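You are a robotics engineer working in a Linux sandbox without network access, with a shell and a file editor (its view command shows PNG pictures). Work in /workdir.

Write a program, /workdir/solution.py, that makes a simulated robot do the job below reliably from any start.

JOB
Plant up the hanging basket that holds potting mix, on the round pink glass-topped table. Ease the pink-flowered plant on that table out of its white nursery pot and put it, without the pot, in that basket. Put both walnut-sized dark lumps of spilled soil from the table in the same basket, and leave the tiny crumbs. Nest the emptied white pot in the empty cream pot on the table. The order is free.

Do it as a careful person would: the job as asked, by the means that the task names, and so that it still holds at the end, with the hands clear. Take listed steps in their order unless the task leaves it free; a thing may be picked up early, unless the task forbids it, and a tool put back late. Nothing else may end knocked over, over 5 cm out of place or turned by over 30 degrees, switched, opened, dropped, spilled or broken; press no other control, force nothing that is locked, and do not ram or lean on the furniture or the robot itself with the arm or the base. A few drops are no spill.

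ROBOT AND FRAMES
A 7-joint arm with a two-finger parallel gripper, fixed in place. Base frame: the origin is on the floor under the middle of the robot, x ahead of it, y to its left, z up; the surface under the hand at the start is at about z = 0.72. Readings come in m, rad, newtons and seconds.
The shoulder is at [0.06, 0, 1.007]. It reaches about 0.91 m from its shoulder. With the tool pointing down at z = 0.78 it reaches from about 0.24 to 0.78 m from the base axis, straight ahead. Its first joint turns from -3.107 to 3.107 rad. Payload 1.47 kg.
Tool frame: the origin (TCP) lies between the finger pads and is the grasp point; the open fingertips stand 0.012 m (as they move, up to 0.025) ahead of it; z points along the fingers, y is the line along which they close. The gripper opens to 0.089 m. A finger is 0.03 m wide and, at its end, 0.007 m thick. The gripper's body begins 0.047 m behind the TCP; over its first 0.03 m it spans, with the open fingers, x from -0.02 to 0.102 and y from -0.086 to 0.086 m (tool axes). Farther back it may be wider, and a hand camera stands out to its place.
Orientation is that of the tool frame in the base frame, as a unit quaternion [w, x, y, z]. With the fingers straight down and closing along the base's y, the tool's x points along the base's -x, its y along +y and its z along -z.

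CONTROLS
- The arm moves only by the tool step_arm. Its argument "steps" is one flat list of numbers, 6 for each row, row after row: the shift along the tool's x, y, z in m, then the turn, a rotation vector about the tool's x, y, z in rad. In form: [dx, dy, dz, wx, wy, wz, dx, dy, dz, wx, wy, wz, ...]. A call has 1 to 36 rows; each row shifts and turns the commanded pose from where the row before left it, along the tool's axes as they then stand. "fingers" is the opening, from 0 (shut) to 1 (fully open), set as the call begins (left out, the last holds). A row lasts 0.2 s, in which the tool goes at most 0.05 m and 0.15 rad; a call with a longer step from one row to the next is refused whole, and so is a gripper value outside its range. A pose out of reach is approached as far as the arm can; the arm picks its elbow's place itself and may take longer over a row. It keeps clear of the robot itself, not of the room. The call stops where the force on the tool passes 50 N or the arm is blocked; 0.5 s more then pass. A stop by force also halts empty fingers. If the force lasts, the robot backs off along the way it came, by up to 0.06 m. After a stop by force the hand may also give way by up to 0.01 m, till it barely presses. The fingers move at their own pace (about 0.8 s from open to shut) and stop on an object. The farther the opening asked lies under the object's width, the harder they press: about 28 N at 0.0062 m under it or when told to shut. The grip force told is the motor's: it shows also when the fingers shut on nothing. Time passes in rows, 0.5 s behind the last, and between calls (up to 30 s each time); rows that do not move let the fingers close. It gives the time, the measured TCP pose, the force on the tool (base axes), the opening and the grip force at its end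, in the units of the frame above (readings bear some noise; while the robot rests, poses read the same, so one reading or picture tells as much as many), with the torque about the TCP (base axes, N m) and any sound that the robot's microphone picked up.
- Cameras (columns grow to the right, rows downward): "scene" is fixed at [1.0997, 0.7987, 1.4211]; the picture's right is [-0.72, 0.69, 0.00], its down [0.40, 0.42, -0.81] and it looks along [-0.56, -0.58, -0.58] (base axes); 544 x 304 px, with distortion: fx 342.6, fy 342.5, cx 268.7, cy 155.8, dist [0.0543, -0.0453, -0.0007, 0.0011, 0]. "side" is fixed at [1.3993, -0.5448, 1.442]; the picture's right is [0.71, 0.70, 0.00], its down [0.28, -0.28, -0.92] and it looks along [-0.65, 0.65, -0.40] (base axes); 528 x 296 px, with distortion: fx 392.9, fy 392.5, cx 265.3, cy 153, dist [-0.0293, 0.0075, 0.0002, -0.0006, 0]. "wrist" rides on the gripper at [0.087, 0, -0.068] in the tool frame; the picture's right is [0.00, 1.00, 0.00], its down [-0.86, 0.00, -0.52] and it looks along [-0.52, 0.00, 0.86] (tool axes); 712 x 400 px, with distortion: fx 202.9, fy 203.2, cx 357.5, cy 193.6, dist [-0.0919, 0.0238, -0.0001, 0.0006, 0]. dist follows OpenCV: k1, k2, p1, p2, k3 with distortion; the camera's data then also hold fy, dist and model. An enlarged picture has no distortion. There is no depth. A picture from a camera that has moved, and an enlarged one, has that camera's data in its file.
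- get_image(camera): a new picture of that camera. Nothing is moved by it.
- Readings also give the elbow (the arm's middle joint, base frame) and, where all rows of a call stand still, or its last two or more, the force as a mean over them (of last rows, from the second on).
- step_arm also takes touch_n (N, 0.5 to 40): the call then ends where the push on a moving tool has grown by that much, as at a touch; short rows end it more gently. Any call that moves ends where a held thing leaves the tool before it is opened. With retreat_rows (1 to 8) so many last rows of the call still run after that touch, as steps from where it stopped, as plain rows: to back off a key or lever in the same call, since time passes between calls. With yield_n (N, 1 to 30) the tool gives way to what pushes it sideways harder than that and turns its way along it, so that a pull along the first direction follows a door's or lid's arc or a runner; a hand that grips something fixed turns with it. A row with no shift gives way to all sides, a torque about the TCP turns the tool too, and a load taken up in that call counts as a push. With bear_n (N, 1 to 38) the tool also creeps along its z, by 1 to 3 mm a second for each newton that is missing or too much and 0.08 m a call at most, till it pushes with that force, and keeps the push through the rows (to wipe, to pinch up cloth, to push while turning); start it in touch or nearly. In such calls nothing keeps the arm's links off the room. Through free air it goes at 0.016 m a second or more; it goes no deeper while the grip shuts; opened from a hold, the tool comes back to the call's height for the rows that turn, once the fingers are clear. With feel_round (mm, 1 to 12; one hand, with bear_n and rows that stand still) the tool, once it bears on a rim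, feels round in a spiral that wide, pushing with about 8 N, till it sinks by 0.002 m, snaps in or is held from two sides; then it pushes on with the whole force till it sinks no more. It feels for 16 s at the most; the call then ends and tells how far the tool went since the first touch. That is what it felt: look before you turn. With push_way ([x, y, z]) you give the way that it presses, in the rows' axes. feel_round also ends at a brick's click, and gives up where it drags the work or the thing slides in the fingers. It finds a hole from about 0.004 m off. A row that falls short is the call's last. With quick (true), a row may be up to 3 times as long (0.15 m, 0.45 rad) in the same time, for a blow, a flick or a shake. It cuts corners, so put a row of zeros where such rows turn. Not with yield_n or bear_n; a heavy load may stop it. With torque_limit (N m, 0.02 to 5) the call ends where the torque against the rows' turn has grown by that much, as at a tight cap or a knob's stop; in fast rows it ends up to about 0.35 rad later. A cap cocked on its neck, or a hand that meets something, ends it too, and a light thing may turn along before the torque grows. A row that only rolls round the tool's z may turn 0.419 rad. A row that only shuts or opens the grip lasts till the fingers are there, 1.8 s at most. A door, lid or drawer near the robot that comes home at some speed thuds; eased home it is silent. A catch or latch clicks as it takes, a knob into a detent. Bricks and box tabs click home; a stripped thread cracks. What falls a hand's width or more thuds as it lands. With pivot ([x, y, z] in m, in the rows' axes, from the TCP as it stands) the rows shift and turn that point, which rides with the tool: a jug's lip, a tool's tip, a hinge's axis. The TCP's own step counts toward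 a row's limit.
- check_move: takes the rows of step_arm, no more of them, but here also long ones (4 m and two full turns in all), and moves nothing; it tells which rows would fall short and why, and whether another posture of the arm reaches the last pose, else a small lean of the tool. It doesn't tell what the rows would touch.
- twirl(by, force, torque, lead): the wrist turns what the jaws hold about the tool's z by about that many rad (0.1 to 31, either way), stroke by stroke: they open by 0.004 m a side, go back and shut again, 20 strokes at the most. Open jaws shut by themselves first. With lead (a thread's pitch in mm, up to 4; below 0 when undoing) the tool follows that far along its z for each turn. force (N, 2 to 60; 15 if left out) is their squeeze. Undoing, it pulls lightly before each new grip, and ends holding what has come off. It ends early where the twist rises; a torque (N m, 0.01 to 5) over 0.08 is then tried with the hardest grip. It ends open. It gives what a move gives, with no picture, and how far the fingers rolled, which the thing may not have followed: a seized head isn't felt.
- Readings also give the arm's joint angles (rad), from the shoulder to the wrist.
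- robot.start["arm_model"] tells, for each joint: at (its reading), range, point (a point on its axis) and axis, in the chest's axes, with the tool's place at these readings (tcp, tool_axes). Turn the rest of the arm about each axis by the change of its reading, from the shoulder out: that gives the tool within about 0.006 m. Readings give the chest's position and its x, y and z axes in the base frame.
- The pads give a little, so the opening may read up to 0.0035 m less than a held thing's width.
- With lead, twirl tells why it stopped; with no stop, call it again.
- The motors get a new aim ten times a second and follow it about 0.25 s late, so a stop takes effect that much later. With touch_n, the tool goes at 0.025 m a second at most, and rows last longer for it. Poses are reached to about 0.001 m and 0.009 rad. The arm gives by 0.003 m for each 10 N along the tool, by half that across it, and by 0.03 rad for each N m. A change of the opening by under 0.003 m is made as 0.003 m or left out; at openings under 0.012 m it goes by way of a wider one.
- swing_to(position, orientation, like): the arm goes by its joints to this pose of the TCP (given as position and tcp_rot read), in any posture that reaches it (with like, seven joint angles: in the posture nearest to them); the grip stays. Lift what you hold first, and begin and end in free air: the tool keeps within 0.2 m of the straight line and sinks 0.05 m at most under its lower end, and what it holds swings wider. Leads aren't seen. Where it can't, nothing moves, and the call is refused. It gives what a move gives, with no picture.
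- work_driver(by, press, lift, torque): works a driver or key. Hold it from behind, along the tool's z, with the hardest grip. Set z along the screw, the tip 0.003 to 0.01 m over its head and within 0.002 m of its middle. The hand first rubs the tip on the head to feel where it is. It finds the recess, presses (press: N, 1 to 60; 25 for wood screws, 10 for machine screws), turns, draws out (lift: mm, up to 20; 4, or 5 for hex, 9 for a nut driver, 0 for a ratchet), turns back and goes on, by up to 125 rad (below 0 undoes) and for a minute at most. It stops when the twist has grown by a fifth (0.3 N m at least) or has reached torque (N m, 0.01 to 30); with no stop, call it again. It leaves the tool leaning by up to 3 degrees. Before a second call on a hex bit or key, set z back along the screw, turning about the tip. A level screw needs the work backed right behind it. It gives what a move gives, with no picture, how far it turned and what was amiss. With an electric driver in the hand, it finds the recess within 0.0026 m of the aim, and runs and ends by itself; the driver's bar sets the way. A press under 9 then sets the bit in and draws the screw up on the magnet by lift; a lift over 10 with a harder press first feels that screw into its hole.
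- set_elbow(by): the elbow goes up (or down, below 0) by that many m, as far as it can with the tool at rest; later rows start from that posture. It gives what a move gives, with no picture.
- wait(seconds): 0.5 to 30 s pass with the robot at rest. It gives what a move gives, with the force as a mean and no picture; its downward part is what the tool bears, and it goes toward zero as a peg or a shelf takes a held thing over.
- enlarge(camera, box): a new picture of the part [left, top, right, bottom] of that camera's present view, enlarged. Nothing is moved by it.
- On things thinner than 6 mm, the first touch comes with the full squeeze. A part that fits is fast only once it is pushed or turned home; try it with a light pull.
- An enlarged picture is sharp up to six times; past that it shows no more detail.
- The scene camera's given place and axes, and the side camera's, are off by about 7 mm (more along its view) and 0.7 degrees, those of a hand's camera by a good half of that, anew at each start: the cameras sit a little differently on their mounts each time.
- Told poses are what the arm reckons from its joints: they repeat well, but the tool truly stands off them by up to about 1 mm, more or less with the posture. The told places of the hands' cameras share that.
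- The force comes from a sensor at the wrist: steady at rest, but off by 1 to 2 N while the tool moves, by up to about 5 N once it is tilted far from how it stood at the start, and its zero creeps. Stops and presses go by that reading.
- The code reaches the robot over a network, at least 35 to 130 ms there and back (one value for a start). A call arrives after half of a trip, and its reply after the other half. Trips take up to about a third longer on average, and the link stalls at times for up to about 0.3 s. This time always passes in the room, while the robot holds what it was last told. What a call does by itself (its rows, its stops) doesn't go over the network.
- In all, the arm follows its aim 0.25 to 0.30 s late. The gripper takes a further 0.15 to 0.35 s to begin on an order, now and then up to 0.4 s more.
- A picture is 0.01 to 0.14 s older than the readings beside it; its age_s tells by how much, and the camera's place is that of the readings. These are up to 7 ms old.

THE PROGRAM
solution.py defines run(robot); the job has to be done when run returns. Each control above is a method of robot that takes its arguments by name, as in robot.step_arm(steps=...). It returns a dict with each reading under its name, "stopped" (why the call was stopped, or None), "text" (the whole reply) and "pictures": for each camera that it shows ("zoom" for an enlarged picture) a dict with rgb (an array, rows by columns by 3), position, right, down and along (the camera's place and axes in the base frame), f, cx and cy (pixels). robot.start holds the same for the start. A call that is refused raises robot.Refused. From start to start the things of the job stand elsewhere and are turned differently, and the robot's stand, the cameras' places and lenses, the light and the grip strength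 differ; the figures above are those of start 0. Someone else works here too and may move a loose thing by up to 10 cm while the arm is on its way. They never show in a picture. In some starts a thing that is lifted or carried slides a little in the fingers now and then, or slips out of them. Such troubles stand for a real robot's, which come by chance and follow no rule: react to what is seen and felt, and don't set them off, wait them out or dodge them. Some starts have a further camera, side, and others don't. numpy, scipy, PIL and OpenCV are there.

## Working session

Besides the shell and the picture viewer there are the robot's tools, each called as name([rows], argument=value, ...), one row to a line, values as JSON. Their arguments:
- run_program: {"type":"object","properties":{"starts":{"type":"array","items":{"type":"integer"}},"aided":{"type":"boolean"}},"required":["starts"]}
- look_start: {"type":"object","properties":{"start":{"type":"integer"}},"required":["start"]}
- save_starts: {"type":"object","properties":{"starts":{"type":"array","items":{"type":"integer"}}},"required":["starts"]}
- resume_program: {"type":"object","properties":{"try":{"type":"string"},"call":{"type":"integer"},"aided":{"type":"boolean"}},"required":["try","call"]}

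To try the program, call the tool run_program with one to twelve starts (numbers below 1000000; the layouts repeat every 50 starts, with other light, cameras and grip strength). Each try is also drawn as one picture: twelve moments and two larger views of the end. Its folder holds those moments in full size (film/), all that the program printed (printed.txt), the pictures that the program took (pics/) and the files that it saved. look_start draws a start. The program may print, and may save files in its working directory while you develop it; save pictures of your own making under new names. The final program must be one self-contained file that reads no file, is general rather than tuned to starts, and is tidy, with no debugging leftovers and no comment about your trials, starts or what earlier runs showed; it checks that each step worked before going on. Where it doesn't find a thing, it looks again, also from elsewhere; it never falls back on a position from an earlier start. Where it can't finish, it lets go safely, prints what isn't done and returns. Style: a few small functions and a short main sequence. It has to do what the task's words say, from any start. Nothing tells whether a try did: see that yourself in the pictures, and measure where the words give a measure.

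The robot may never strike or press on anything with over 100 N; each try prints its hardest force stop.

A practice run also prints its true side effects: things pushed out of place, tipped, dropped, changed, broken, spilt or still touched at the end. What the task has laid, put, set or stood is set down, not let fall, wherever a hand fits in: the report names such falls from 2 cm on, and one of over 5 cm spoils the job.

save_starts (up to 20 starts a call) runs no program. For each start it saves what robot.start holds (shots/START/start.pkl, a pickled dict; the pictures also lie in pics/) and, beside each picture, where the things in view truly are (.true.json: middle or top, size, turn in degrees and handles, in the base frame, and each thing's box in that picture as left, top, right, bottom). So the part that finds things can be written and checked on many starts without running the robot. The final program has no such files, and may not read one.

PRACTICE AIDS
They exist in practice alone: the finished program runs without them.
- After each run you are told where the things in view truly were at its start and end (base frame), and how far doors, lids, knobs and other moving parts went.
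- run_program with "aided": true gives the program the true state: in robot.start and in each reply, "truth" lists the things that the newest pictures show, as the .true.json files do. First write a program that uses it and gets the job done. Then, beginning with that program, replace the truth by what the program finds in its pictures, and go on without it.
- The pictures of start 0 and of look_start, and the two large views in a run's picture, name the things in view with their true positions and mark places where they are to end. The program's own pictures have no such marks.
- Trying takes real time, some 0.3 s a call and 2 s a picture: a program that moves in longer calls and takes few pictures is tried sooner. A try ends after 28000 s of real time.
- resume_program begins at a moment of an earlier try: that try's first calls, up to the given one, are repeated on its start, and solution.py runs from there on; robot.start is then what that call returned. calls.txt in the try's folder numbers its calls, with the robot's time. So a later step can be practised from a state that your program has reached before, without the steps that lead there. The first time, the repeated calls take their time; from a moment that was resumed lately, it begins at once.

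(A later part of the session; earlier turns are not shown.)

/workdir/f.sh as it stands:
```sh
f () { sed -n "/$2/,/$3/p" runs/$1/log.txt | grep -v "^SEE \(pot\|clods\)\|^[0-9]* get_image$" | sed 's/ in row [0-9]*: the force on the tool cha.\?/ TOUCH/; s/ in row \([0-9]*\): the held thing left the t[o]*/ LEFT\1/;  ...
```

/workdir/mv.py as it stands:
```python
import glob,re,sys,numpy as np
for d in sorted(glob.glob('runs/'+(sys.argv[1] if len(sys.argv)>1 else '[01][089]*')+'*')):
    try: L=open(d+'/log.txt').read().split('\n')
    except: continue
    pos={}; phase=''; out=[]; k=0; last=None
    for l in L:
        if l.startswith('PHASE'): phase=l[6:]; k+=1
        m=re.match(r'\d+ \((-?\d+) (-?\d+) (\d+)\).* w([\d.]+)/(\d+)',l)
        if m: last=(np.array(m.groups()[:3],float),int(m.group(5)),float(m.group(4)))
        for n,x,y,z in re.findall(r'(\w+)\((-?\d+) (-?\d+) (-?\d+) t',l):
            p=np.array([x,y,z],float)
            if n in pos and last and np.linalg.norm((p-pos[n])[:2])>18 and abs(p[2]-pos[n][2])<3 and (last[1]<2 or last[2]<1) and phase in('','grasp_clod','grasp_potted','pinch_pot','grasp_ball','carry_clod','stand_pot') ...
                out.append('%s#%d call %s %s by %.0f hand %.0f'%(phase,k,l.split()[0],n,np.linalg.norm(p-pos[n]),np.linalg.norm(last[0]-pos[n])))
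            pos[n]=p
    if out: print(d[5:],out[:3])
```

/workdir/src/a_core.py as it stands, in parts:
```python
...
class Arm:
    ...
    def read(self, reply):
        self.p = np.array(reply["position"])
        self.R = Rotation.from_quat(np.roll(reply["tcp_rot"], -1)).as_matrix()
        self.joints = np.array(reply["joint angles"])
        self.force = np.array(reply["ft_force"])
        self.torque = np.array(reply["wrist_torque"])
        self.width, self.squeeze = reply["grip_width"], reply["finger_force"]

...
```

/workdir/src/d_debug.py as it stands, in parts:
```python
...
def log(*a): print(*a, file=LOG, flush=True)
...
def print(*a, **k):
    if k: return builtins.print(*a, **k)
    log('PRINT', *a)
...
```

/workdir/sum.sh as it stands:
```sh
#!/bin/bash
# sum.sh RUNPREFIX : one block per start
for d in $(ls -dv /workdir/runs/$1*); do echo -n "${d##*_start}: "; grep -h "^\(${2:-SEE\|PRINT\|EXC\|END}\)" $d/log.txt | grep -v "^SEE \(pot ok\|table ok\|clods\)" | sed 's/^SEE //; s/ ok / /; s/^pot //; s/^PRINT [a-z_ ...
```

run_program(starts=[37,38,39,40,41,42,43,44], aided=true)

```text
start 37: the program ran to its end; ended at 344 s after 193 calls; force stops 0; side effects: none; picture: runs/104_start37/film.png
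truly, at the start (base frame, m): planted hanging basket middle [0.312, 0.698, 0.798], turned 10.0 degrees; soil clod middle [0.501, 0.286, 0.738], turned -172.0 degrees; soil clod middle [0.5, 0.398, 0.732], turned -9.0 degrees; pink calibrachoa nursery pot middle [0.281, 0.354, 0.781], turned -120.0 degrees; spare nursery pot middle [0.56, 0.49, 0.781], turned 0.0 degrees; plant label middle [0.131, 0.509, 0.89], turned 96.0 degrees; plant food jar lid middle [0.102, 0.507, 0.88], turned 6.0 degrees; pink calibrachoa shoots middle [0.235, 0.397, 0.901], turned to 0.2 degrees (shut 0.0, open -50.0); pink calibrachoa shoots middle [0.326, 0.394, 0.904], turned to 0.1 degrees (shut 0.0, open -50.0); pink calibrachoa shoots middle [0.225, 0.31, 0.874], turned to 0.2 degrees (shut 0.0, open -50.0); pink calibrachoa shoots middle [0.328, 0.314, 0.896], turned to 0.1 degrees (shut 0.0, open -50.0); plant food jar middle [0.102, 0.507, 0.803], turned 6.0 degrees
truly, at the end (base frame, m): pink calibrachoa plant middle [0.284, 0.794, 0.841], turned -18.0 degrees; planted hanging basket middle [0.312, 0.699, 0.798], turned 10.0 degrees; soil clod middle [0.233, 0.663, 0.8], turned -130.0 degrees; soil clod middle [0.257, 0.637, 0.807], turned 22.0 degrees; pink calibrachoa nursery pot middle [0.56, 0.49, 0.819], turned -160.0 degrees; spare nursery pot middle [0.56, 0.49, 0.781], turned -1.0 degrees; plant label middle [0.131, 0.509, 0.89], turned 96.0 degrees; plant food jar lid middle [0.102, 0.507, 0.88], turned 6.0 degrees; pink calibrachoa shoots middle [0.228, 0.839, 0.942], turned to -9.7 degrees (shut 0.0, open -50.0); pink calibrachoa shoots middle [0.319, 0.815, 0.969], turned to -0.3 degrees (shut 0.0, open -50.0); plant food jar middle [0.102, 0.507, 0.803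], turned 6.0 degrees; pink calibrachoa shoots middle [0.342, 0.881, 0.936], turned to -1.9 degrees (shut 0.0, open -50.0); pink calibrachoa shoots middle [0.26, 0.911, 0.913], turned to 1.0 degrees (shut 0.0, open -50.0); basket hanger cord middle [0.175, 0.579, 0.723]; basket hanger hook middle [0.105, 0.625, 0.723], turned 60.0 degrees; soil crumb middle [0.215, 0.375, 0.725], turned 0.0 degrees
truly, parts that move: pink calibrachoa shoots turns from 0 (shut) to -50 (open) degrees: 0.2 at the start, 0.2 to 0.2 on the way, 0.2 at the end; pink calibrachoa shoots turns from 0 (shut) to -50 (open) degrees: 0.1 at the start, 0.1 to 0.1 on the way, 0.1 at the end; pink calibrachoa shoots turns from 0 (shut) to -50 (open) degrees: 0.2 at the start, 0.2 to 0.2 on the way, 0.2 at the end; pink calibrachoa shoots turns from 0 (shut) to -50 (open) degrees: 0.1 at the start, 0.1 to 0.1 on the way, 0.1 at the end; pink calibrachoa shoots turns from 0 (shut) to -50 (open) degrees: -7 at the start, -7 to -7 on the way, -7 at the end; pink calibrachoa shoots turns from 0 (shut) to -50 (open) degrees: 0.2 at the start, 0.2 to 0.2 on the way, 0.2 at the end; pink calibrachoa shoots turns from 0 (shut) to -50 (open) degrees: 0.1 at the start, 0.1 to 0.1 on the way, 0.1 at the end; pink calibrachoa shoots turns from 0 (shut) to -50 (open) degrees: 0.2 at the start, 0.2 to 0.2 on the way, 0.2 at the end

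start 38: the program ran to its end; ended at 456 s after 260 calls; force stops 0; side effects: none; picture: runs/104_start38/film.png
truly, at the start (base frame, m): pink calibrachoa plant middle [0.413, 0.229, 0.776], turned -45.0 degrees; planted hanging basket middle [0.679, 0.45, 0.798], turned -35.0 degrees; soil clod middle [0.481, 0.11, 0.736], turned -20.0 degrees; soil clod middle [0.619, 0.042, 0.732], turned 71.0 degrees; pink calibrachoa nursery pot middle [0.413, 0.229, 0.781], turned -165.0 degrees; spare nursery pot middle [0.707, 0.128, 0.781], turned -45.0 degrees; pink calibrachoa shoots middle [0.419, 0.167, 0.896], turned to 0.1 degrees (shut 0.0, open -50.0); pink calibrachoa shoots middle [0.473, 0.225, 0.904], turned to 0.1 degrees (shut 0.0, open -50.0); pink calibrachoa shoots middle [0.343, 0.237, 0.874], turned to 0.2 degrees (shut 0.0, open -50.0); pink calibrachoa shoots middle [0.411, 0.292, 0.901], turned to 0.2 degrees (shut 0.0, open -50.0); plant label middle [0.417, 0.444, 0.89], turned 51.0 degrees; plant food jar lid middle [0.395, 0.464, 0.88], turned -39.0 degrees
truly, at the end (base frame, m): pink calibrachoa plant middle [0.717, 0.541, 0.84], turned -53.0 degrees; planted hanging basket middle [0.679, 0.451, 0.798], turned -33.0 degrees; soil clod middle [0.608, 0.459, 0.804], turned -32.0 degrees; soil clod middle [0.599, 0.478, 0.792], turned 150.0 degrees; pink calibrachoa nursery pot middle [0.707, 0.129, 0.818], turned 165.0 degrees; spare nursery pot middle [0.707, 0.129, 0.781], turned -45.0 degrees; soil crumb middle [0.322, 0.279, 0.724], turned -45.0 degrees; soil crumb middle [0.326, 0.312, 0.724], turned -45.0 degrees; soil crumb middle [0.341, 0.239, 0.725], turned -45.0 degrees; soil crumb middle [0.336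, 0.343, 0.725], turned -45.0 degrees; soil crumb middle [0.381, 0.289, 0.725], turned -47.0 degrees; soil crumb middle [0.339, 0.375, 0.724], turned -45.0 degrees; plant label middle [0.433, 0.451, 0.89], turned 51.0 degrees; plant food jar lid middle [0.407, 0.47, 0.88], turned -38.0 degrees; plant food jar middle [0.407, 0.47, 0.803], turned -38.0 degrees
truly, parts that move: pink calibrachoa shoots turns from 0 (shut) to -50 (open) degrees: 0.1 at the start, 0.1 to 0.1 on the way, 0.1 at the end; pink calibrachoa shoots turns from 0 (shut) to -50 (open) degrees: 0.1 at the start, 0.1 to 0.1 on the way, 0.1 at the end; pink calibrachoa shoots turns from 0 (shut) to -50 (open) degrees: 0.2 at the start, 0.2 to 0.2 on the way, 0.2 at the end; pink calibrachoa shoots turns from 0 (shut) to -50 (open) degrees: 0.2 at the start, 0.2 to 0.2 on the way, 0.2 at the end; pink calibrachoa shoots turns from 0 (shut) to -50 (open) degrees: -8 at the start, -8 to -8 on the way, -8 at the end; pink calibrachoa shoots turns from 0 (shut) to -50 (open) degrees: 0.1 at the start, 0.1 to 0.1 on the way, 0.1 at the end; pink calibrachoa shoots turns from 0 (shut) to -50 (open) degrees: 0.2 at the start, 0.2 to 0.2 on the way, 0.2 at the end; pink calibrachoa shoots turns from 0 (shut) to -50 (open) degrees: 0.2 at the start, 0.2 to 0.2 on the way, 0.2 at the end

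start 39: the program ran to its end; ended at 368 s after 202 calls; force stops 0; side effects: none; picture: runs/104_start39/film.png
truly, at the start (base frame, m): planted hanging basket middle [0.643, 0.415, 0.798], turned -35.0 degrees; soil clod middle [0.562, 0.111, 0.736], turned -140.0 degrees; soil clod middle [0.494, 0.148, 0.732], turned -156.0 degrees; pink calibrachoa nursery pot middle [0.378, 0.193, 0.781], turned -165.0 degrees; spare nursery pot middle [0.672, 0.092, 0.781], turned -45.0 degrees; pink calibrachoa shoots middle [0.383, 0.132, 0.896], turned to 0.1 degrees (shut 0.0, open -50.0); pink calibrachoa shoots middle [0.438, 0.189, 0.904], turned to 0.1 degrees (shut 0.0, open -50.0); pink calibrachoa shoots middle [0.376, 0.256, 0.901], turned to 0.2 degrees (shut 0.0, open -50.0); pink calibrachoa shoots middle [0.307, 0.202, 0.874], turned to 0.2 degrees (shut 0.0, open -50.0); plant label middle [0.382, 0.409, 0.89], turned 51.0 degrees; plant food jar lid middle [0.36, 0.428, 0.88], turned -39.0 degrees; plant food jar middle [0.36, 0.428, 0.803], turned -39.0 degrees
truly, at the end (base frame, m): pink calibrachoa plant middle [0.673, 0.514, 0.845], turned -56.0 degrees; planted hanging basket middle [0.645, 0.416, 0.798], turned -35.0 degrees; soil clod middle [0.557, 0.445, 0.81], turned -14.0 degrees; soil clod middle [0.565, 0.389, 0.816], turned -109.0 degrees; pink calibrachoa nursery pot middle [0.671, 0.092, 0.818], turned 170.0 degrees; spare nursery pot middle [0.671, 0.092, 0.781], turned -44.0 degrees; pink calibrachoa shoots middle [0.631, 0.562, 0.949], turned to -2.7 degrees (shut 0.0, open -50.0); plant label middle [0.382, 0.409, 0.89], turned 51.0 degrees; pink calibrachoa shoots middle [0.694, 0.483, 0.974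], turned to -0.1 degrees (shut 0.0, open -50.0); plant food jar lid middle [0.36, 0.428, 0.88], turned -39.0 degrees; pink calibrachoa shoots middle [0.759, 0.527, 0.956], turned to 0.7 degrees (shut 0.0, open -50.0); pink calibrachoa shoots middle [0.71, 0.605, 0.945], turned to 1.0 degrees (shut 0.0, open -50.0); plant food jar middle [0.36, 0.428, 0.803], turned -39.0 degrees; basket hanger cord middle [0.462, 0.427, 0.723]; basket hanger hook middle [0.445, 0.509, 0.723], turned 15.0 degrees; soil crumb middle [0.345, 0.253, 0.725], turned -46.0 degrees
truly, parts that move: pink calibrachoa shoots turns from 0 (shut) to -50 (open) degrees: 0.1 at the start, 0.1 to 0.1 on the way, 0.1 at the end; pink calibrachoa shoots turns from 0 (shut) to -50 (open) degrees: 0.1 at the start, 0.1 to 0.1 on the way, 0.1 at the end; pink calibrachoa shoots turns from 0 (shut) to -50 (open) degrees: 0.2 at the start, 0.2 to 0.2 on the way, 0.2 at the end; pink calibrachoa shoots turns from 0 (shut) to -50 (open) degrees: 0.2 at the start, 0.2 to 0.2 on the way, 0.2 at the end; pink calibrachoa shoots turns from 0 (shut) to -50 (open) degrees: -9 at the start, -9 to -9 on the way, -9 at the end; pink calibrachoa shoots turns from 0 (shut) to -50 (open) degrees: 0.2 at the start, 0.2 to 0.2 on the way, 0.2 at the end; pink calibrachoa shoots turns from 0 (shut) to -50 (open) degrees: 0.1 at the start, 0.1 to 0.1 on the way, 0.1 at the end; pink calibrachoa shoots turns from 0 (shut) to -50 (open) degrees: 0.2 at the start, 0.2 to 0.2 on the way, 0.2 at the end

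start 40: the program ran to its end; ended at 451 s after 254 calls; force stops 0; side effects: soil crumb was pushed out of place; picture: runs/104_start40/film.png
truly, at the start (base frame, m): pink calibrachoa plant middle [0.342, 0.228, 0.776], turned -45.0 degrees; planted hanging basket middle [0.608, 0.45, 0.798], turned -35.0 degrees; soil clod middle [0.442, 0.074, 0.736], turned -45.0 degrees; soil clod middle [0.482, 0.161, 0.732], turned -16.0 degrees; pink calibrachoa nursery pot middle [0.342, 0.229, 0.781], turned -165.0 degrees; spare nursery pot middle [0.636, 0.128, 0.781], turned -45.0 degrees; plant label middle [0.346, 0.444, 0.89], turned 51.0 degrees; plant food jar lid middle [0.324, 0.464, 0.88], turned -39.0 degrees; pink calibrachoa shoots middle [0.341, 0.292, 0.901], turned to 0.2 degrees (shut 0.0, open -50.0); pink calibrachoa shoots middle [0.272, 0.237, 0.874], turned to 0.2 degrees (shut 0.0, open -50.0); pink calibrachoa shoots middle [0.403, 0.225, 0.904], turned to 0.1 degrees (shut 0.0, open -50.0); pink calibrachoa shoots middle [0.348, 0.167, 0.896], turned to 0.1 degrees (shut 0.0, open -50.0); plant food jar middle [0.324, 0.464, 0.803], turned -39.0 degrees
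truly, at the end (base frame, m): pink calibrachoa plant middle [0.621, 0.572, 0.852], turned -86.0 degrees; planted hanging basket middle [0.609, 0.455, 0.798], turned -37.0 degrees; soil clod middle [0.523, 0.479, 0.803], turned -26.0 degrees; soil clod middle [0.534, 0.45, 0.808], turned -14.0 degrees; pink calibrachoa nursery pot middle [0.633, 0.126, 0.818], turned 157.0 degrees; spare nursery pot middle [0.633, 0.126, 0.781], turned -46.0 degrees; pink calibrachoa shoots middle [0.598, 0.571, 0.984], turned to 0.1 degrees (shut 0.0, open -50.0); plant label middle [0.346, 0.444, 0.89], turned 51.0 degrees; plant food jar lid middle [0.324, 0.464, 0.88], turned -39.0 degrees; pink calibrachoa shoots middle [0.678, 0.577, 0.981], turned to 0.1 degrees (shut 0.0, open -50.0); pink calibrachoa shoots middle [0.611, 0.648, 0.954], turned to -29.9 degrees (shut 0.0, open -50.0); pink calibrachoa shoots middle [0.676, 0.661, 0.943], turned to 0.9 degrees (shut 0.0, open -50.0); plant food jar middle [0.324, 0.464, 0.803], turned -39.0 degrees; basket hanger cord middle [0.427, 0.462, 0.723]; basket hanger hook middle [0.41, 0.545, 0.723], turned 15.0 degrees; soil crumb middle [0.393, 0.331, 0.725], turned -90.0 degrees
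truly, parts that move: pink calibrachoa shoots turns from 0 (shut) to -50 (open) degrees: 0.2 at the start, 0.2 to 0.2 on the way, 0.2 at the end; pink calibrachoa shoots turns from 0 (shut) to -50 (open) degrees: 0.2 at the start, 0.2 to 0.2 on the way, 0.2 at the end; pink calibrachoa shoots turns from 0 (shut) to -50 (open) degrees: 0.1 at the start, 0.1 to 0.1 on the way, 0.1 at the end; pink calibrachoa shoots turns from 0 (shut) to -50 (open) degrees: 0.1 at the start, 0.1 to 0.1 on the way, 0.1 at the end; pink calibrachoa shoots turns from 0 (shut) to -50 (open) degrees: 0.1 at the start, 0.1 to 0.1 on the way, 0.1 at the end; pink calibrachoa shoots turns from 0 (shut) to -50 (open) degrees: 0.2 at the start, 0.2 to 0.2 on the way, 0.2 at the end; pink calibrachoa shoots turns from 0 (shut) to -50 (open) degrees: 0.2 at the start, 0.2 to 0.2 on the way, 0.2 at the end; pink calibrachoa shoots turns from 0 (shut) to -50 (open) degrees: -9 at the start, -9 to -9 on the way, -9 at the end

start 41: the program ran to its end; ended at 411 s after 230 calls; force stops 0; side effects: none; picture: runs/104_start41/film.png
truly, at the start (base frame, m): pink calibrachoa plant middle [0.449, 0.193, 0.776], turned -45.0 degrees; planted hanging basket middle [0.714, 0.415, 0.798], turned -35.0 degrees; soil clod middle [0.595, 0.075, 0.736], turned 112.0 degrees; soil clod middle [0.59, 0.174, 0.732], turned 177.0 degrees; pink calibrachoa nursery pot middle [0.448, 0.193, 0.781], turned -165.0 degrees; spare nursery pot middle [0.742, 0.092, 0.781], turned -45.0 degrees; pink calibrachoa shoots middle [0.447, 0.256, 0.901], turned to 0.2 degrees (shut 0.0, open -50.0); pink calibrachoa shoots middle [0.509, 0.189, 0.904], turned to 0.1 degrees (shut 0.0,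 open -50.0); pink calibrachoa shoots middle [0.454, 0.132, 0.896], turned to 0.1 degrees (shut 0.0, open -50.0); pink calibrachoa shoots middle [0.378, 0.202, 0.874], turned to 0.2 degrees (shut 0.0, open -50.0); plant label middle [0.452, 0.409, 0.89], turned 51.0 degrees; plant food jar lid middle [0.43, 0.428, 0.88], turned -39.0 degrees; plant food jar middle [0.43, 0.428, 0.803], turned -39.0 degrees; soil crumb middle [0.374, 0.34, 0.724], turned -45.0 degrees; basket hanger cord middle [0.533, 0.427, 0.723]
truly, at the end (base frame, m): pink calibrachoa plant middle [0.761, 0.509, 0.848], turned -65.0 degrees; planted hanging basket middle [0.715, 0.405, 0.798], turned -42.0 degrees; soil clod middle [0.643, 0.446, 0.802], turned 150.0 degrees; soil clod middle [0.622, 0.421, 0.807], turned 147.0 degrees; pink calibrachoa nursery pot middle [0.744, 0.089, 0.818], turned 157.0 degrees; spare nursery pot middle [0.744, 0.09, 0.781], turned -49.0 degrees; green begonia shoots middle [1.094, -0.269, 0.958], turned to 0.1 degrees (shut 0.0, open -50.0); green begonia shoots middle [1.035, -0.326, 0.931], turned to 0.0 degrees (shut 0.0, open -50.0)
truly, parts that move: pink calibrachoa shoots turns from 0 (shut) to -50 (open) degrees: 0.2 at the start, 0.2 to 0.2 on the way, 0.2 at the end; pink calibrachoa shoots turns from 0 (shut) to -50 (open) degrees: 0.1 at the start, 0.1 to 0.1 on the way, 0.1 at the end; pink calibrachoa shoots turns from 0 (shut) to -50 (open) degrees: 0.1 at the start, 0.1 to 0.1 on the way, 0.1 at the end; pink calibrachoa shoots turns from 0 (shut) to -50 (open) degrees: 0.2 at the start, 0.2 to 0.2 on the way, 0.2 at the end; pink calibrachoa shoots turns from 0 (shut) to -50 (open) degrees: 0.2 at the start, 0.2 to 0.2 on the way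, 0.2 at the end; pink calibrachoa shoots turns from 0 (shut) to -50 (open) degrees: 0.1 at the start, 0.1 to 0.1 on the way, 0.1 at the end; pink calibrachoa shoots turns from 0 (shut) to -50 (open) degrees: 0.2 at the start, 0.2 to 0.2 on the way, 0.2 at the end; pink calibrachoa shoots turns from 0 (shut) to -50 (open) degrees: 0.2 at the start, 0.2 to 0.2 on the way, 0.2 at the end

start 42: the program ran to its end; ended at 361 s after 193 calls; force stops 0; side effects: none; picture: runs/104_start42/film.png
truly, at the start (base frame, m): pink calibrachoa plant middle [0.378, 0.193, 0.776], turned -45.0 degrees; planted hanging basket middle [0.643, 0.415, 0.798], turned -35.0 degrees; soil clod middle [0.564, 0.035, 0.736], turned 42.0 degrees; soil clod middle [0.501, 0.068, 0.732], turned 128.0 degrees; pink calibrachoa nursery pot middle [0.378, 0.193, 0.781], turned -165.0 degrees; spare nursery pot middle [0.672, 0.092, 0.781], turned -45.0 degrees; pink calibrachoa shoots middle [0.376, 0.256, 0.901], turned to 0.2 degrees (shut 0.0, open -50.0); plant label middle [0.382, 0.409, 0.89], turned 51.0 degrees; plant food jar lid middle [0.36, 0.428, 0.88], turned -39.0 degrees; pink calibrachoa shoots middle [0.307, 0.202, 0.874], turned to 0.2 degrees (shut 0.0, open -50.0); pink calibrachoa shoots middle [0.438, 0.189, 0.904], turned to 0.1 degrees (shut 0.0, open -50.0); pink calibrachoa shoots middle [0.383, 0.132, 0.896], turned to 0.1 degrees (shut 0.0, open -50.0); plant food jar middle [0.36, 0.428, 0.803], turned -39.0 degrees; basket hanger cord middle [0.462, 0.427, 0.723]
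truly, at the end (base frame, m): pink calibrachoa plant middle [0.68, 0.522, 0.845], turned -52.0 degrees; planted hanging basket middle [0.643, 0.415, 0.798], turned -35.0 degrees; soil clod middle [0.563, 0.443, 0.799], turned 154.0 degrees; soil clod middle [0.572, 0.419, 0.807], turned 175.0 degrees; pink calibrachoa nursery pot middle [0.671, 0.091, 0.818], turned 163.0 degrees; spare nursery pot middle [0.671, 0.091, 0.781], turned -45.0 degrees; plant label middle [0.382, 0.409, 0.89], turned 51.0 degrees; plant food jar lid middle [0.36, 0.428, 0.88], turned -39.0 degrees; pink calibrachoa shoots middle [0.712, 0.509, 0.975], turned to -0.7 degrees (shut 0.0, open -50.0); pink calibrachoa shoots middle [0.648, 0.58, 0.949], turned to -7.7 degrees (shut 0.0, open -50.0); plant food jar middle [0.36, 0.428, 0.803], turned -39.0 degrees; pink calibrachoa shoots middle [0.772, 0.552, 0.947], turned to 0.8 degrees (shut 0.0, open -50.0); pink calibrachoa shoots middle [0.718, 0.626, 0.93], turned to 1.5 degrees (shut 0.0, open -50.0); basket hanger cord middle [0.462, 0.427, 0.723]; basket hanger hook middle [0.445, 0.509, 0.723], turned 15.0 degrees; soil crumb middle [0.345, 0.253, 0.725], turned -46.0 degrees
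truly, parts that move: pink calibrachoa shoots turns from 0 (shut) to -50 (open) degrees: 0.2 at the start, 0.2 to 0.2 on the way, 0.2 at the end; pink calibrachoa shoots turns from 0 (shut) to -50 (open) degrees: 0.2 at the start, 0.2 to 0.2 on the way, 0.2 at the end; pink calibrachoa shoots turns from 0 (shut) to -50 (open) degrees: 0.1 at the start, 0.1 to 0.1 on the way, 0.1 at the end; pink calibrachoa shoots turns from 0 (shut) to -50 (open) degrees: 0.1 at the start, 0.1 to 0.1 on the way, 0.1 at the end; pink calibrachoa shoots turns from 0 (shut) to -50 (open) degrees: -8.4 at the start, -8.4 to -8.4 on the way, -8.4 at the end; pink calibrachoa shoots turns from 0 (shut) to -50 (open) degrees: 0.1 at the start, 0.1 to 0.1 on the way, 0.1 at the end; pink calibrachoa shoots turns from 0 (shut) to -50 (open) degrees: 0.2 at the start, 0.2 to 0.2 on the way, 0.2 at the end; pink calibrachoa shoots turns from 0 (shut) to -50 (open) degrees: 0.2 at the start, 0.2 to 0.2 on the way, 0.2 at the end

start 43: the program ran to its end; ended at 363 s after 201 calls; force stops 0; side effects: none; picture: runs/104_start43/film.png
truly, at the start (base frame, m): pink calibrachoa plant middle [0.378, 0.193, 0.776], turned -45.0 degrees; planted hanging basket middle [0.644, 0.414, 0.798], turned -35.0 degrees; soil clod middle [0.472, 0.054, 0.736], turned 145.0 degrees; soil clod middle [0.552, -0.001, 0.732], turned -78.0 degrees; pink calibrachoa nursery pot middle [0.378, 0.193, 0.781], turned -165.0 degrees; spare nursery pot middle [0.672, 0.092, 0.781], turned -45.0 degrees; pink calibrachoa shoots middle [0.438, 0.189, 0.904], turned to 0.1 degrees (shut 0.0, open -50.0); pink calibrachoa shoots middle [0.384, 0.132, 0.896], turned to 0.1 degrees (shut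 0.0, open -50.0); pink calibrachoa shoots middle [0.376, 0.256, 0.901], turned to 0.2 degrees (shut 0.0, open -50.0); pink calibrachoa shoots middle [0.307, 0.202, 0.874], turned to 0.2 degrees (shut 0.0, open -50.0); plant label middle [0.382, 0.409, 0.89], turned 51.0 degrees; plant food jar lid middle [0.36, 0.428, 0.88], turned -39.0 degrees; plant food jar middle [0.36, 0.428, 0.803], turned -39.0 degrees; basket hanger cord middle [0.463, 0.427, 0.723]
truly, at the end (base frame, m): pink calibrachoa plant middle [0.677, 0.506, 0.841], turned -56.0 degrees; planted hanging basket middle [0.644, 0.414, 0.798], turned -35.0 degrees; soil clod middle [0.57, 0.405, 0.814], turned 178.0 degrees; soil clod middle [0.563, 0.437, 0.799], turned 176.0 degrees; pink calibrachoa nursery pot middle [0.668, 0.086, 0.818], turned 170.0 degrees; spare nursery pot middle [0.668, 0.087, 0.781], turned -40.0 degrees; plant label middle [0.382, 0.409, 0.89], turned 51.0 degrees; plant food jar lid middle [0.36, 0.428, 0.88], turned -39.0 degrees; pink calibrachoa shoots middle [0.653, 0.565, 0.943], turned to -0.3 degrees (shut 0.0, open -50.0); pink calibrachoa shoots middle [0.723, 0.49, 0.966], turned to -0.3 degrees (shut 0.0, open -50.0); plant food jar middle [0.36, 0.428, 0.803], turned -39.0 degrees; pink calibrachoa shoots middle [0.78, 0.531, 0.935], turned to -2.8 degrees (shut 0.0, open -50.0); pink calibrachoa shoots middle [0.733, 0.606, 0.921], turned to 0.9 degrees (shut 0.0, open -50.0); basket hanger cord middle [0.463, 0.427, 0.723]; basket hanger hook middle [0.445, 0.509, 0.723], turned 15.0 degrees; soil crumb middle [0.346, 0.257, 0.725], turned -45.0 degrees
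truly, parts that move: pink calibrachoa shoots turns from 0 (shut) to -50 (open) degrees: 0.1 at the start, 0.1 to 0.1 on the way, 0.1 at the end; pink calibrachoa shoots turns from 0 (shut) to -50 (open) degrees: 0.1 at the start, 0.1 to 0.1 on the way, 0.1 at the end; pink calibrachoa shoots turns from 0 (shut) to -50 (open) degrees: 0.2 at the start, 0.2 to 0.2 on the way, 0.2 at the end; pink calibrachoa shoots turns from 0 (shut) to -50 (open) degrees: 0.2 at the start, 0.2 to 0.2 on the way, 0.2 at the end; pink calibrachoa shoots turns from 0 (shut) to -50 (open) degrees: 0.1 at the start, 0.1 to 0.1 on the way, 0.1 at the end; pink calibrachoa shoots turns from 0 (shut) to -50 (open) degrees: 0.1 at the start, 0.1 to 0.1 on the way, 0.1 at the end; pink calibrachoa shoots turns from 0 (shut) to -50 (open) degrees: 0.2 at the start, 0.2 to 0.2 on the way, 0.2 at the end; pink calibrachoa shoots turns from 0 (shut) to -50 (open) degrees: 0.2 at the start, 0.2 to 0.2 on the way, 0.2 at the end

start 44: the program ran to its end; ended at 453 s after 248 calls; force stops 0; side effects: none; picture: runs/104_start44/film.png
truly, at the start (base frame, m): planted hanging basket middle [0.679, 0.379, 0.798], turned -35.0 degrees; soil clod middle [0.513, 0.042, 0.736], turned -7.0 degrees; soil clod middle [0.567, 0.1, 0.732], turned 144.0 degrees; pink calibrachoa nursery pot middle [0.413, 0.158, 0.781], turned -165.0 degrees; spare nursery pot middle [0.707, 0.057, 0.781], turned -45.0 degrees; pink calibrachoa shoots middle [0.412, 0.221, 0.901], turned to 0.2 degrees (shut 0.0, open -50.0); pink calibrachoa shoots middle [0.343, 0.167, 0.874], turned to 0.2 degrees (shut 0.0, open -50.0); pink calibrachoa shoots middle [0.473, 0.154, 0.904], turned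 to 0.1 degrees (shut 0.0, open -50.0); plant label middle [0.417, 0.374, 0.89], turned 51.0 degrees; pink calibrachoa shoots middle [0.419, 0.096, 0.896], turned to 0.1 degrees (shut 0.0, open -50.0); plant food jar lid middle [0.395, 0.393, 0.88], turned -39.0 degrees; plant food jar middle [0.395, 0.393, 0.803], turned -39.0 degrees
truly, at the end (base frame, m): pink calibrachoa plant middle [0.715, 0.475, 0.838], turned -47.0 degrees; planted hanging basket middle [0.68, 0.38, 0.798], turned -35.0 degrees; soil clod middle [0.609, 0.375, 0.813], turned 97.0 degrees; soil clod middle [0.601, 0.403, 0.793], turned 53.0 degrees; pink calibrachoa nursery pot middle [0.708, 0.055, 0.818], turned 167.0 degrees; spare nursery pot middle [0.708, 0.056, 0.781], turned -43.0 degrees; soil crumb middle [0.341, 0.168, 0.725], turned -45.0 degrees; plant label middle [0.417, 0.374, 0.89], turned 51.0 degrees; soil crumb middle [0.38, 0.216, 0.725], turned -46.0 degrees; plant food jar lid middle [0.395, 0.393, 0.88], turned -39.0 degrees; plant food jar middle [0.395, 0.393, 0.803], turned -39.0 degrees
truly, parts that move: pink calibrachoa shoots turns from 0 (shut) to -50 (open) degrees: 0.2 at the start, 0.2 to 0.2 on the way, 0.2 at the end; pink calibrachoa shoots turns from 0 (shut) to -50 (open) degrees: 0.2 at the start, 0.2 to 0.2 on the way, 0.2 at the end; pink calibrachoa shoots turns from 0 (shut) to -50 (open) degrees: 0.1 at the start, 0.1 to 0.1 on the way, 0.1 at the end; pink calibrachoa shoots turns from 0 (shut) to -50 (open) degrees: 0.1 at the start, -0.3 to 0.1 on the way, -0.3 at the end; pink calibrachoa shoots turns from 0 (shut) to -50 (open) degrees: -0.3 at the start, -0.3 to -0.3 on the way, -0.3 at the end; pink calibrachoa shoots turns from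 0 (shut) to -50 (open) degrees: 0.1 at the start, 0.1 to 0.1 on the way, 0.1 at the end; pink calibrachoa shoots turns from 0 (shut) to -50 (open) degrees: 0.2 at the start, 0.2 to 0.2 on the way, 0.2 at the end; pink calibrachoa shoots turns from 0 (shut) to -50 (open) degrees: 0.2 at the start, 0.2 to 0.2 on the way, 0.2 at the end
```

```bash
cd /workdir && ./sum.sh 104; python3 mv.py 104 | cut -c1-220
```

```text
37: cl49 45x54 a6|g33.1:37.7/11|cl41 41x46 a10|g32.2:36.4/10|pots (2 -2) 0.46 0.19|ball (3 -0 1) daz 2 tilt 69 branch 40/27 0.78|g79.8:84.3/16|planted  0.94 0.27|END tilt 34 [0.04 0.55 0.83]
38: cl41 42x45 a4|g32.4:36.5/9|cl49 48x54 a-3|!the lump is no longer there|cl49 47x53 a-1|gap 2 grasp_clod|g33.6:36.8/8|gap 2 carry_clod|pots (-1 -2) 0.45 0.15|ball (-1 1 0) daz -1 tilt 68 branch 105/27 0.84|ball (-0 -1 0) daz -2 tilt 68 branch 45/27 0.70|g79.8:84.8/16|!stopped in row 3: the arm was blocked; the commanded pose is now the measured one|ball (626 94 0) daz -147 tilt 68 branch -5/27 0.85 0.67|ball (-179 250 0) daz 114 tilt 68 branch 65/27 0.92|!the arm fell short|ball (155 -254 0) daz -110 tilt 68 branch 25/27 0.88|ball (-188 165 0) daz -3 tilt 68 branch 45/27 0.93|!missed the root ball|PRINT not done: the plant in the basket|END tilt 68 [0.74 0.56 0.38]
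39: cl49 47x53 a-4|gap 3 grasp_clod|g33.5:36.7/12|cl41 41x45 a11|g33.1:35.9/10|pots (2 -2) 0.44 0.19|ball (1 -1 1) daz 0 tilt 69 branch 110/23 0.78|ball (0 -2 1) daz 0 tilt 69 branch 40/23 0.64|g79.8:84.2/16|planted  0.83 0.40|END tilt 19 [0.22 0.24 0.94]
40: cl49 47x53 a-5|g33.6:37.2/10|cl41 41x45 a9|gap 3 grasp_clod|g32.2:35.3/8|gap 4 carry_clod|pots (-1 -2) 0.48 0.21|ball (-4 -2 0) daz 2 tilt 67 branch 40/30 0.79|ball (-3 -2 0) daz 4 tilt 67 branch 45/30 0.72|g79.8:83.5/17|!it slipped out of the fingers|ball (-2 -2 -5) daz -2 tilt 58 branch 110/96 0.94 0.90|ball (-3 -3 -5) daz 1 tilt 58 branch 110/96 0.94|g76.6:79.7/17|!it slipped out of the fingers|ball (-2 -4 -5) daz 1 tilt 56 branch 110/101 0.97 0.94|g76.6:79.2/18|planted  0.97 0.35|END tilt 23 [0.11 0.37 0.92]
41: cl49 47x53 a-1|g33.5:38.2/11|cl41 41x45 a9|g33.1:38.2/12|pots (4 -3) 0.42 0.19|ball (2 -2 0) daz 1 tilt 67 branch 35/30 0.81|ball (2 -4 0) daz -0 tilt 67 branch 40/30 0.71|g79.8:83.5/19|!stopped in row 8: the arm was blocked (forearm on something outside); the commanded pose is now the measured |ball (623 75 0) daz -45 tilt 67 branch 25/30 0.89 0.78|ball (-201 118 0) daz 74 tilt 67 branch 35/30 0.97|!the plant is no longer there|ball (50 510 0) daz 45 tilt 67 branch 90/30 -0.00 0.50|ball (479 -64 0) daz 37 tilt 67 branch -120/30 0.69|!the arm fell short|PRINT not done: the plant in the basket|END tilt 67 [0.67 0.63 0.38]
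42: cl49 48x53 a-2|gap 4 grasp_clod|g33.6:37.6/9|cl41 41x45 a11|g32.2:36.0/9|pots (-0 -2) 0.51 0.19|ball (1 -2 1) daz -0 tilt 68 branch 40/31 0.80|g79.8:82.8/16|planted  0.93 0.35|END tilt 27 [0.27 0.36 0.89]
43: cl41 41x45 a0|g32.1:35.7/10|cl49 47x53 a-1|g33.4:36.3/10|pots (1 -6) 0.43 0.22|ball (-3 -4 0) daz 3 tilt 68 branch 110/26 0.79|ball (-2 -7 0) daz -0 tilt 68 branch 40/26 0.66|g79.8:83.7/17|planted  0.85 0.29|END tilt 31 [0.4  0.34 0.85]
44: cl41 40x44 a9|g32.9:38.4/10|cl49 47x53 a-2|g39.9:46.0/13|pots (4 -3) 0.38 0.19|ball (4 -3 1) daz 2 tilt 69 branch 30/21 0.72|g79.8:85.6/19|planted NO  0.81 0.27|planted NO  0.33|planted NO  0.65|planted NO  0.55|ball (-277 -567 -67) daz 165 tilt 37 branch 25/35 0.39|ball (-463 -220 -67) daz 17 tilt 37 branch -15/35 0.49|!the plant is no longer there|ball (-28 -657 -67) daz 150 tilt 37 branch -120/35 -0.02 0.71|ball (-457 -244 -67) daz 28 tilt 37 branch -120/35 0.70|!the plant is no longer there|PRINT not done: the plant in the basket|END tilt 37 [0.38 0.47 0.8 ]
104_start38 ['grasp_clod#3 call 54 cl49 by 59 hand 72', 'grasp_clod#3 call 55 cl49 by 38 hand 64']
```

```bash
cd /workdir && g() { sed -n "/$2/,/$3/p" runs/$1/log.txt | grep -v "^SEE \(pot\|clods\)\|^[0-9]* get_image$" | sed 's/ in row [0-9]*: the force on the tool cha.\?/ TOUCH/; s/ in row \([0-9]*\): the held thing left the t[o]*/ LEFT\1/; s/cl4[19]([^)]*)//g' | cut -c1-${5:-150} | head -$4; }; g 104_start38 "PHASE bed_in" "SEE ball" 18; echo; g 104_start41 "PHASE bed_in" "SEE ball" 12; echo; g 104_start40 "PHASE grasp_ball" "SEE ball" 14;  g 104_start40 "g76.6:79.7" "SEE ball" 6; g 104_start40 "g76.6:79.2" "SEE ball" 6
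```

```text
PHASE bed_in
193 (408 166 877) F-1,2,-8 w84.8/16 j -0.2 0.1 0.5  pl(407 166 858 t11 y-57) sh[-18]
194 (408 167 969) F-1,2,-7 w84.8/16 j -0.2 0.0 0.7  pl(408 166 950 t13 y-55) sh[-17]
195 (710 555 968) F-1,2,-8 w84.8/16 j 0.5 0.2 1.4  pl(710 554 949 t14 y-55) sh[-16]
196 (712 562 914) F-1,2,-7 w84.8/16 j 0.6 0.1 1.5  pl(711 559 895 t22 y-53) sh[-16]
197 (712 562 913) F-2,2,-7 w84.8/16 j 0.6 0.1 1.5  sh[-16]
198 (712 561 877) F-1,1,-6 w84.8/16 j 0.6 0.1 1.5 TOUCHpl(710 555 860 t28 y-52) sh[-12]
199 (712 561 878) F-1,2,-6 w84.8/16 j 0.6 0.1 1.5  sh[-12]
200 (712 561 872) F-1,1,-4 w84.8/16 j 0.6 0.1 1.5 TOUCH pl(709 553 855 t30 y-52) sh[-14]
201 (712 561 872) F-1,1,-5 w84.8/16 j 0.6 0.1 1.5  sh[-14]
202 (712 563 867) F-1,2,-4 w84.0/15 j 0.4 0.5 1.6  pl(708 554 851 t31 y-55) sh[-19]
203 (712 563 862) F-1,2,-3 w84.0/16 j 0.4 0.7 1.6  pl(708 553 847 t33 y-54) sh[-24]
204 (712 562 858) F-1,3,-1 w84.0/16 j 0.4 0.7 1.6  pl(708 551 844 t33 y-54)  sh[-27]
205 (712 561 854) F-1,1,1 w84.0/16 j 0.4 0.7 1.5  pl(708 550 841 t34 y-53) sh[-31] the forearm leant on something, up to 7 N=
206 (710 563 859) F-3,1,-4 w84.0/16 j 0.4 0.7 1.5 in row 3: the arm was blocked; the c pl(707 552 845 t32 y-49) sh[-25] the forearm leant on something
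PRINT plant_up: stopped in row 3: the arm was blocked; the commanded pose is now the measured one
PHASE stand_clear
207 (713 563 860) F-3,1,-4 w84.0/16 j 0.4 0.7 1.5 in row 4: the arm was blocked (forea pl(710 552 847 t32 y-50) sh[-24] the forearm leant on something

PHASE bed_in
173 (449 122 877) F-2,-1,-4 w83.5/19 j -0.4 0.1 0.5  pl(449 127 856 t4 y-54) sh[-15, -12]
174 (449 122 969) F-1,-1,-4 w83.5/18 j -0.4 0.1 0.7  pl(450 126 949 t4 y-62) sh[-15, -11]
175 (743 517 970) F-1,-1,-4 w83.5/19 j 0.4 0.3 1.4  pl(745 522 949 t4 y-62) sh[-15, -11]
176 (744 527 914) F-1,-1,-4 w83.5/19 j 0.5 0.1 1.6  pl(745 530 893 t12 y-62) sh[-15, -11]
177 (744 528 913) F-1,-1,-4 w83.5/18 j 0.5 0.1 1.6  sh[-15, -11]
178 (745 528 895) F-1,-1,-2 w83.5/19 j 0.5 0.2 1.5 TOUCH pl(746 530 874 t12 y-62) sh[-15, -11]
179 (744 528 895) F-1,-1,-2 w83.5/19 j 0.5 0.2 1.5  sh[-15, -11]
180 (745 527 890) F-1,-1,-0 w83.5/18 j 0.5 0.2 1.5 TOUCH pl(745 529 869 t13 y-62) sh[-14, -11]
181 (745 527 890) F-1,-1,-1 w83.5/18 j 0.5 0.2 1.5  sh[-14, -11]
182 (744 527 885) F-1,-1,-1 w83.5/16 j 0.3 0.8 1.8  pl(744 526 864 t18 y-61) sh[-11]
183 (744 528 881) F0,-1,-1 w83.5/16 j 0.2 0.9 1.9  pl(744 527 861 t18 y-61) sh[-12]

PHASE grasp_ball
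168 (372 79 1070) F-1,0,1 w88.8/0 j -0.1 0.0 2.0 
169 (371 78 837) F-1,0,1 w88.8/0 j -0.1 0.1 1.7 
170 (371 78 836) F-1,0,1 w88.8/0 j -0.1 0.1 1.7 
172 (353 121 791) F-1,0,1 w88.8/0 j -0.0 0.1 1.7 
173 (377 188 781) F-2,-1,0 w88.8/0 j 0.0 0.2 1.8  sh[-18, -14]
174 (378 188 781) F-2,-1,1 w83.5/17 j 0.0 0.2 1.8  sh[-14, -13]
SEE g79.8:83.5/17
PHASE bed_in
175 (346 150 877) F-2,0,-3 w82.8/17 j -0.2 -0.0 0.4  pl(345 155 861 t4 y-48) sh[-11, -11]
176 (345 150 969) F-1,0,0 w79.9/0 j -0.3 -0.0 0.8 LEFT5 pl(370 182 776 t58 y-71) heard=thud
177 (345 150 969) F-1,0,0 w79.9/0 j -0.3 -0.0 0.8 
PRINT plant_up: it slipped out of the fingers
PHASE stand_clear
SEE g76.6:79.7/17
PHASE bed_in
205 (359 149 807) F0,0,0 w76.8/0 j 0.4 -0.0 1.3 LEFT4 pl(371 194 776 t56 y-77)
206 (359 149 807) F0,1,0 w76.8/0 j 0.4 -0.0 1.3 
PRINT plant_up: it slipped out of the fingers
PHASE stand_clear
SEE g76.6:79.2/18
PHASE bed_in
226 (365 157 878) F-1,0,-3 w80.9/18 j 0.3 -0.5 0.4  pl(369 174 868 t17 y-86)
227 (365 158 969) F-1,1,-3 w80.9/18 j 0.3 -0.5 0.8  pl(369 175 959 t17 y-85)
228 (620 551 968) F-1,0,-3 w80.9/18 j 0.7 -0.1 1.1  pl(624 568 957 t18 y-85)
229 (620 561 913) F-1,0,-3 w80.9/17 j 0.8 -0.1 1.2  pl(624 577 900 t26 y-84)
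```

```bash
cd /workdir && cat > tilt.py <<'EOF'
import glob,re,sys
for d in sorted(sum((glob.glob('runs/%s*'%a) for a in sys.argv[1:]),[])):
    t=open(d+'/log.txt').read()
    if 'PHASE bed_in' not in t: continue
    L=t.split('PHASE bed_in')[-1].split('\n')[1:]; out=[]; tl=''; base=None
    for l in L:
        m=re.match(r'\d+ \((-?\d+) (-?\d+) (\d+)\) F(-?\d+),(-?\d+),(-?\d+) w([\d.]+)/(\d+)',l)
        if not m or int(m.group(3))>1000: break
        p=re.search(r'pl\((\d+) (\d+) (\d+) t(\d+)',l); s=re.search(r'sh\[(-\d+)',l); base=int(m.group(6)) if base is None else base
        if p: out.append('%s%s%s'%('|' if m.group(8)=='0' and '|' not in ''.join(out) else '',p.group(4),('@%s'%m.group(3) if 'force on the tool' in l else '')+('s%s'%s.group(1)[1:] if s and len(out) in(2,) else '')))
        if m.group(8)!='0': last='z%s F%d s%s'%(m.group(3),int(m.group(6))-base,s.group(1)[1:] if s else '')
    print(d[5:].replace('_start',':'),' '.join(out),last,re.findall(r'END tilt.*',t)[0][9:],re.findall(r'branch \S+',t)[-1][7:])
EOF
python3 tilt.py 102 103 104
```

```text
102:23 4 5 8s15 16 20@885 22@879 23 23 23 23 22 |21 25 z854 F10 s21 26 [0.26 0.35 0.9 ] 50/32
102:25 10 11 12s16 19 24@876 25@871 26 26 28 29 28 |27 30 z848 F13 s22 30 [0.27 0.43 0.86] 40/22
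102:26 2 3 3s16 11 11@892 12@887 12 13 15 17 16 16 |13 7 9 z860 F10 s17 9 [0.14 0.08 0.99] 45/30
102:27 8 10 13 21 21@878 21@874 22 23 23 24 25 |18 27 z849 F9 s29 27 [0.29 0.36 0.89] 40/28
102:28 6 7 8 16 16@881 16@874 17 19 20 22 22 |17 27 z851 F13 s29 27 [0.35 0.3  0.89] 40/26
102:29 2 3 4s11 12 13@895 17 18 18 17 15 14 |15 14 z866 F7 s14 19 [0.21 0.26 0.94] 45/36
102:30 5 7 7s15 15 15@875 15@870 16 17 17 19 18 |15 20 z851 F13 s18 20 [0.19 0.28 0.94] 35/24
103:2 4 5 5 13 13@889 13@882 15 17 18 19 19 |14 8 z856 F9 s23 10 [0.16 0.04 0.99] 40/30
103:31 7 8 8s26 15 15@883 16@878 19 19 20 21 22 23 |25 z850 F9 s15 25 [0.16 0.39 0.91] 110/34
103:32 5 6 7 15 15@896 16@891 18 20 20 21 22 |21 25 z864 F11 s24 25 [0.23 0.35 0.91] 35/24
103:33 5 6 6 14 14@893 16@888 18 18 18 19 18 18 |15 10 z861 F10 s19 10 [0.13 0.11 0.99] 35/23
103:34 5 6 6s15 14 14@890 14@884 15 15 15 15 15 14 |14 z859 F11 s21 13 [0.12 0.2  0.97] 40/23
103:35 4 5 5 14 14@889 17@884 17 19 20 21 22 |21 15 z858 F9 s23 15 [0.12 0.23 0.97] 40/33
103:36 13 14 14 22 23@898 24 24 23 23 23 23 |22 27 z868 F10 s24 27 [0.31 0.33 0.89] 35/27
104:37 10 11 12s11 19 30@873 30 30 31 32 33 |30 33 z845 F8 s30 34 [0.04 0.55 0.83] 40/27
104:38 11 13 14s16 22 28@877 30@872 31 33 33 34 32 z859 F4 s25 68 [0.74 0.56 0.38] 45/27
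104:39 12 13 14s14 21 24@889 28@877 27 26 25 24 24 |21 19 z854 F9 s23 19 [0.22 0.24 0.94] 40/23
104:40 17 17 18 26 25@884 22 21 21 21 21 |23 z857 F11 s34 23 [0.11 0.37 0.92] 110/101
104:41 4 4 4s15 12 12@895 13@890 18 18 17 23 z879 F2 s16 67 [0.67 0.63 0.38] -120/30
104:42 4 5 6s12 14 16@888 19@881 21 22 22 22 23 24 |24 27 z856 F9 s22 27 [0.27 0.36 0.89] 40/31
104:43 4 10 11s14 18 23@882 27@872 28 29 30 31 31 30 |28 26 32 z849 F13 s28 31 [0.4  0.34 0.85] 40/26
104:44 8 9 10s19 18 22@885 24@875 26 29 32 33 33 |33 38 z850 F13 s27 37 [0.38 0.47 0.8 ] -120/35
```

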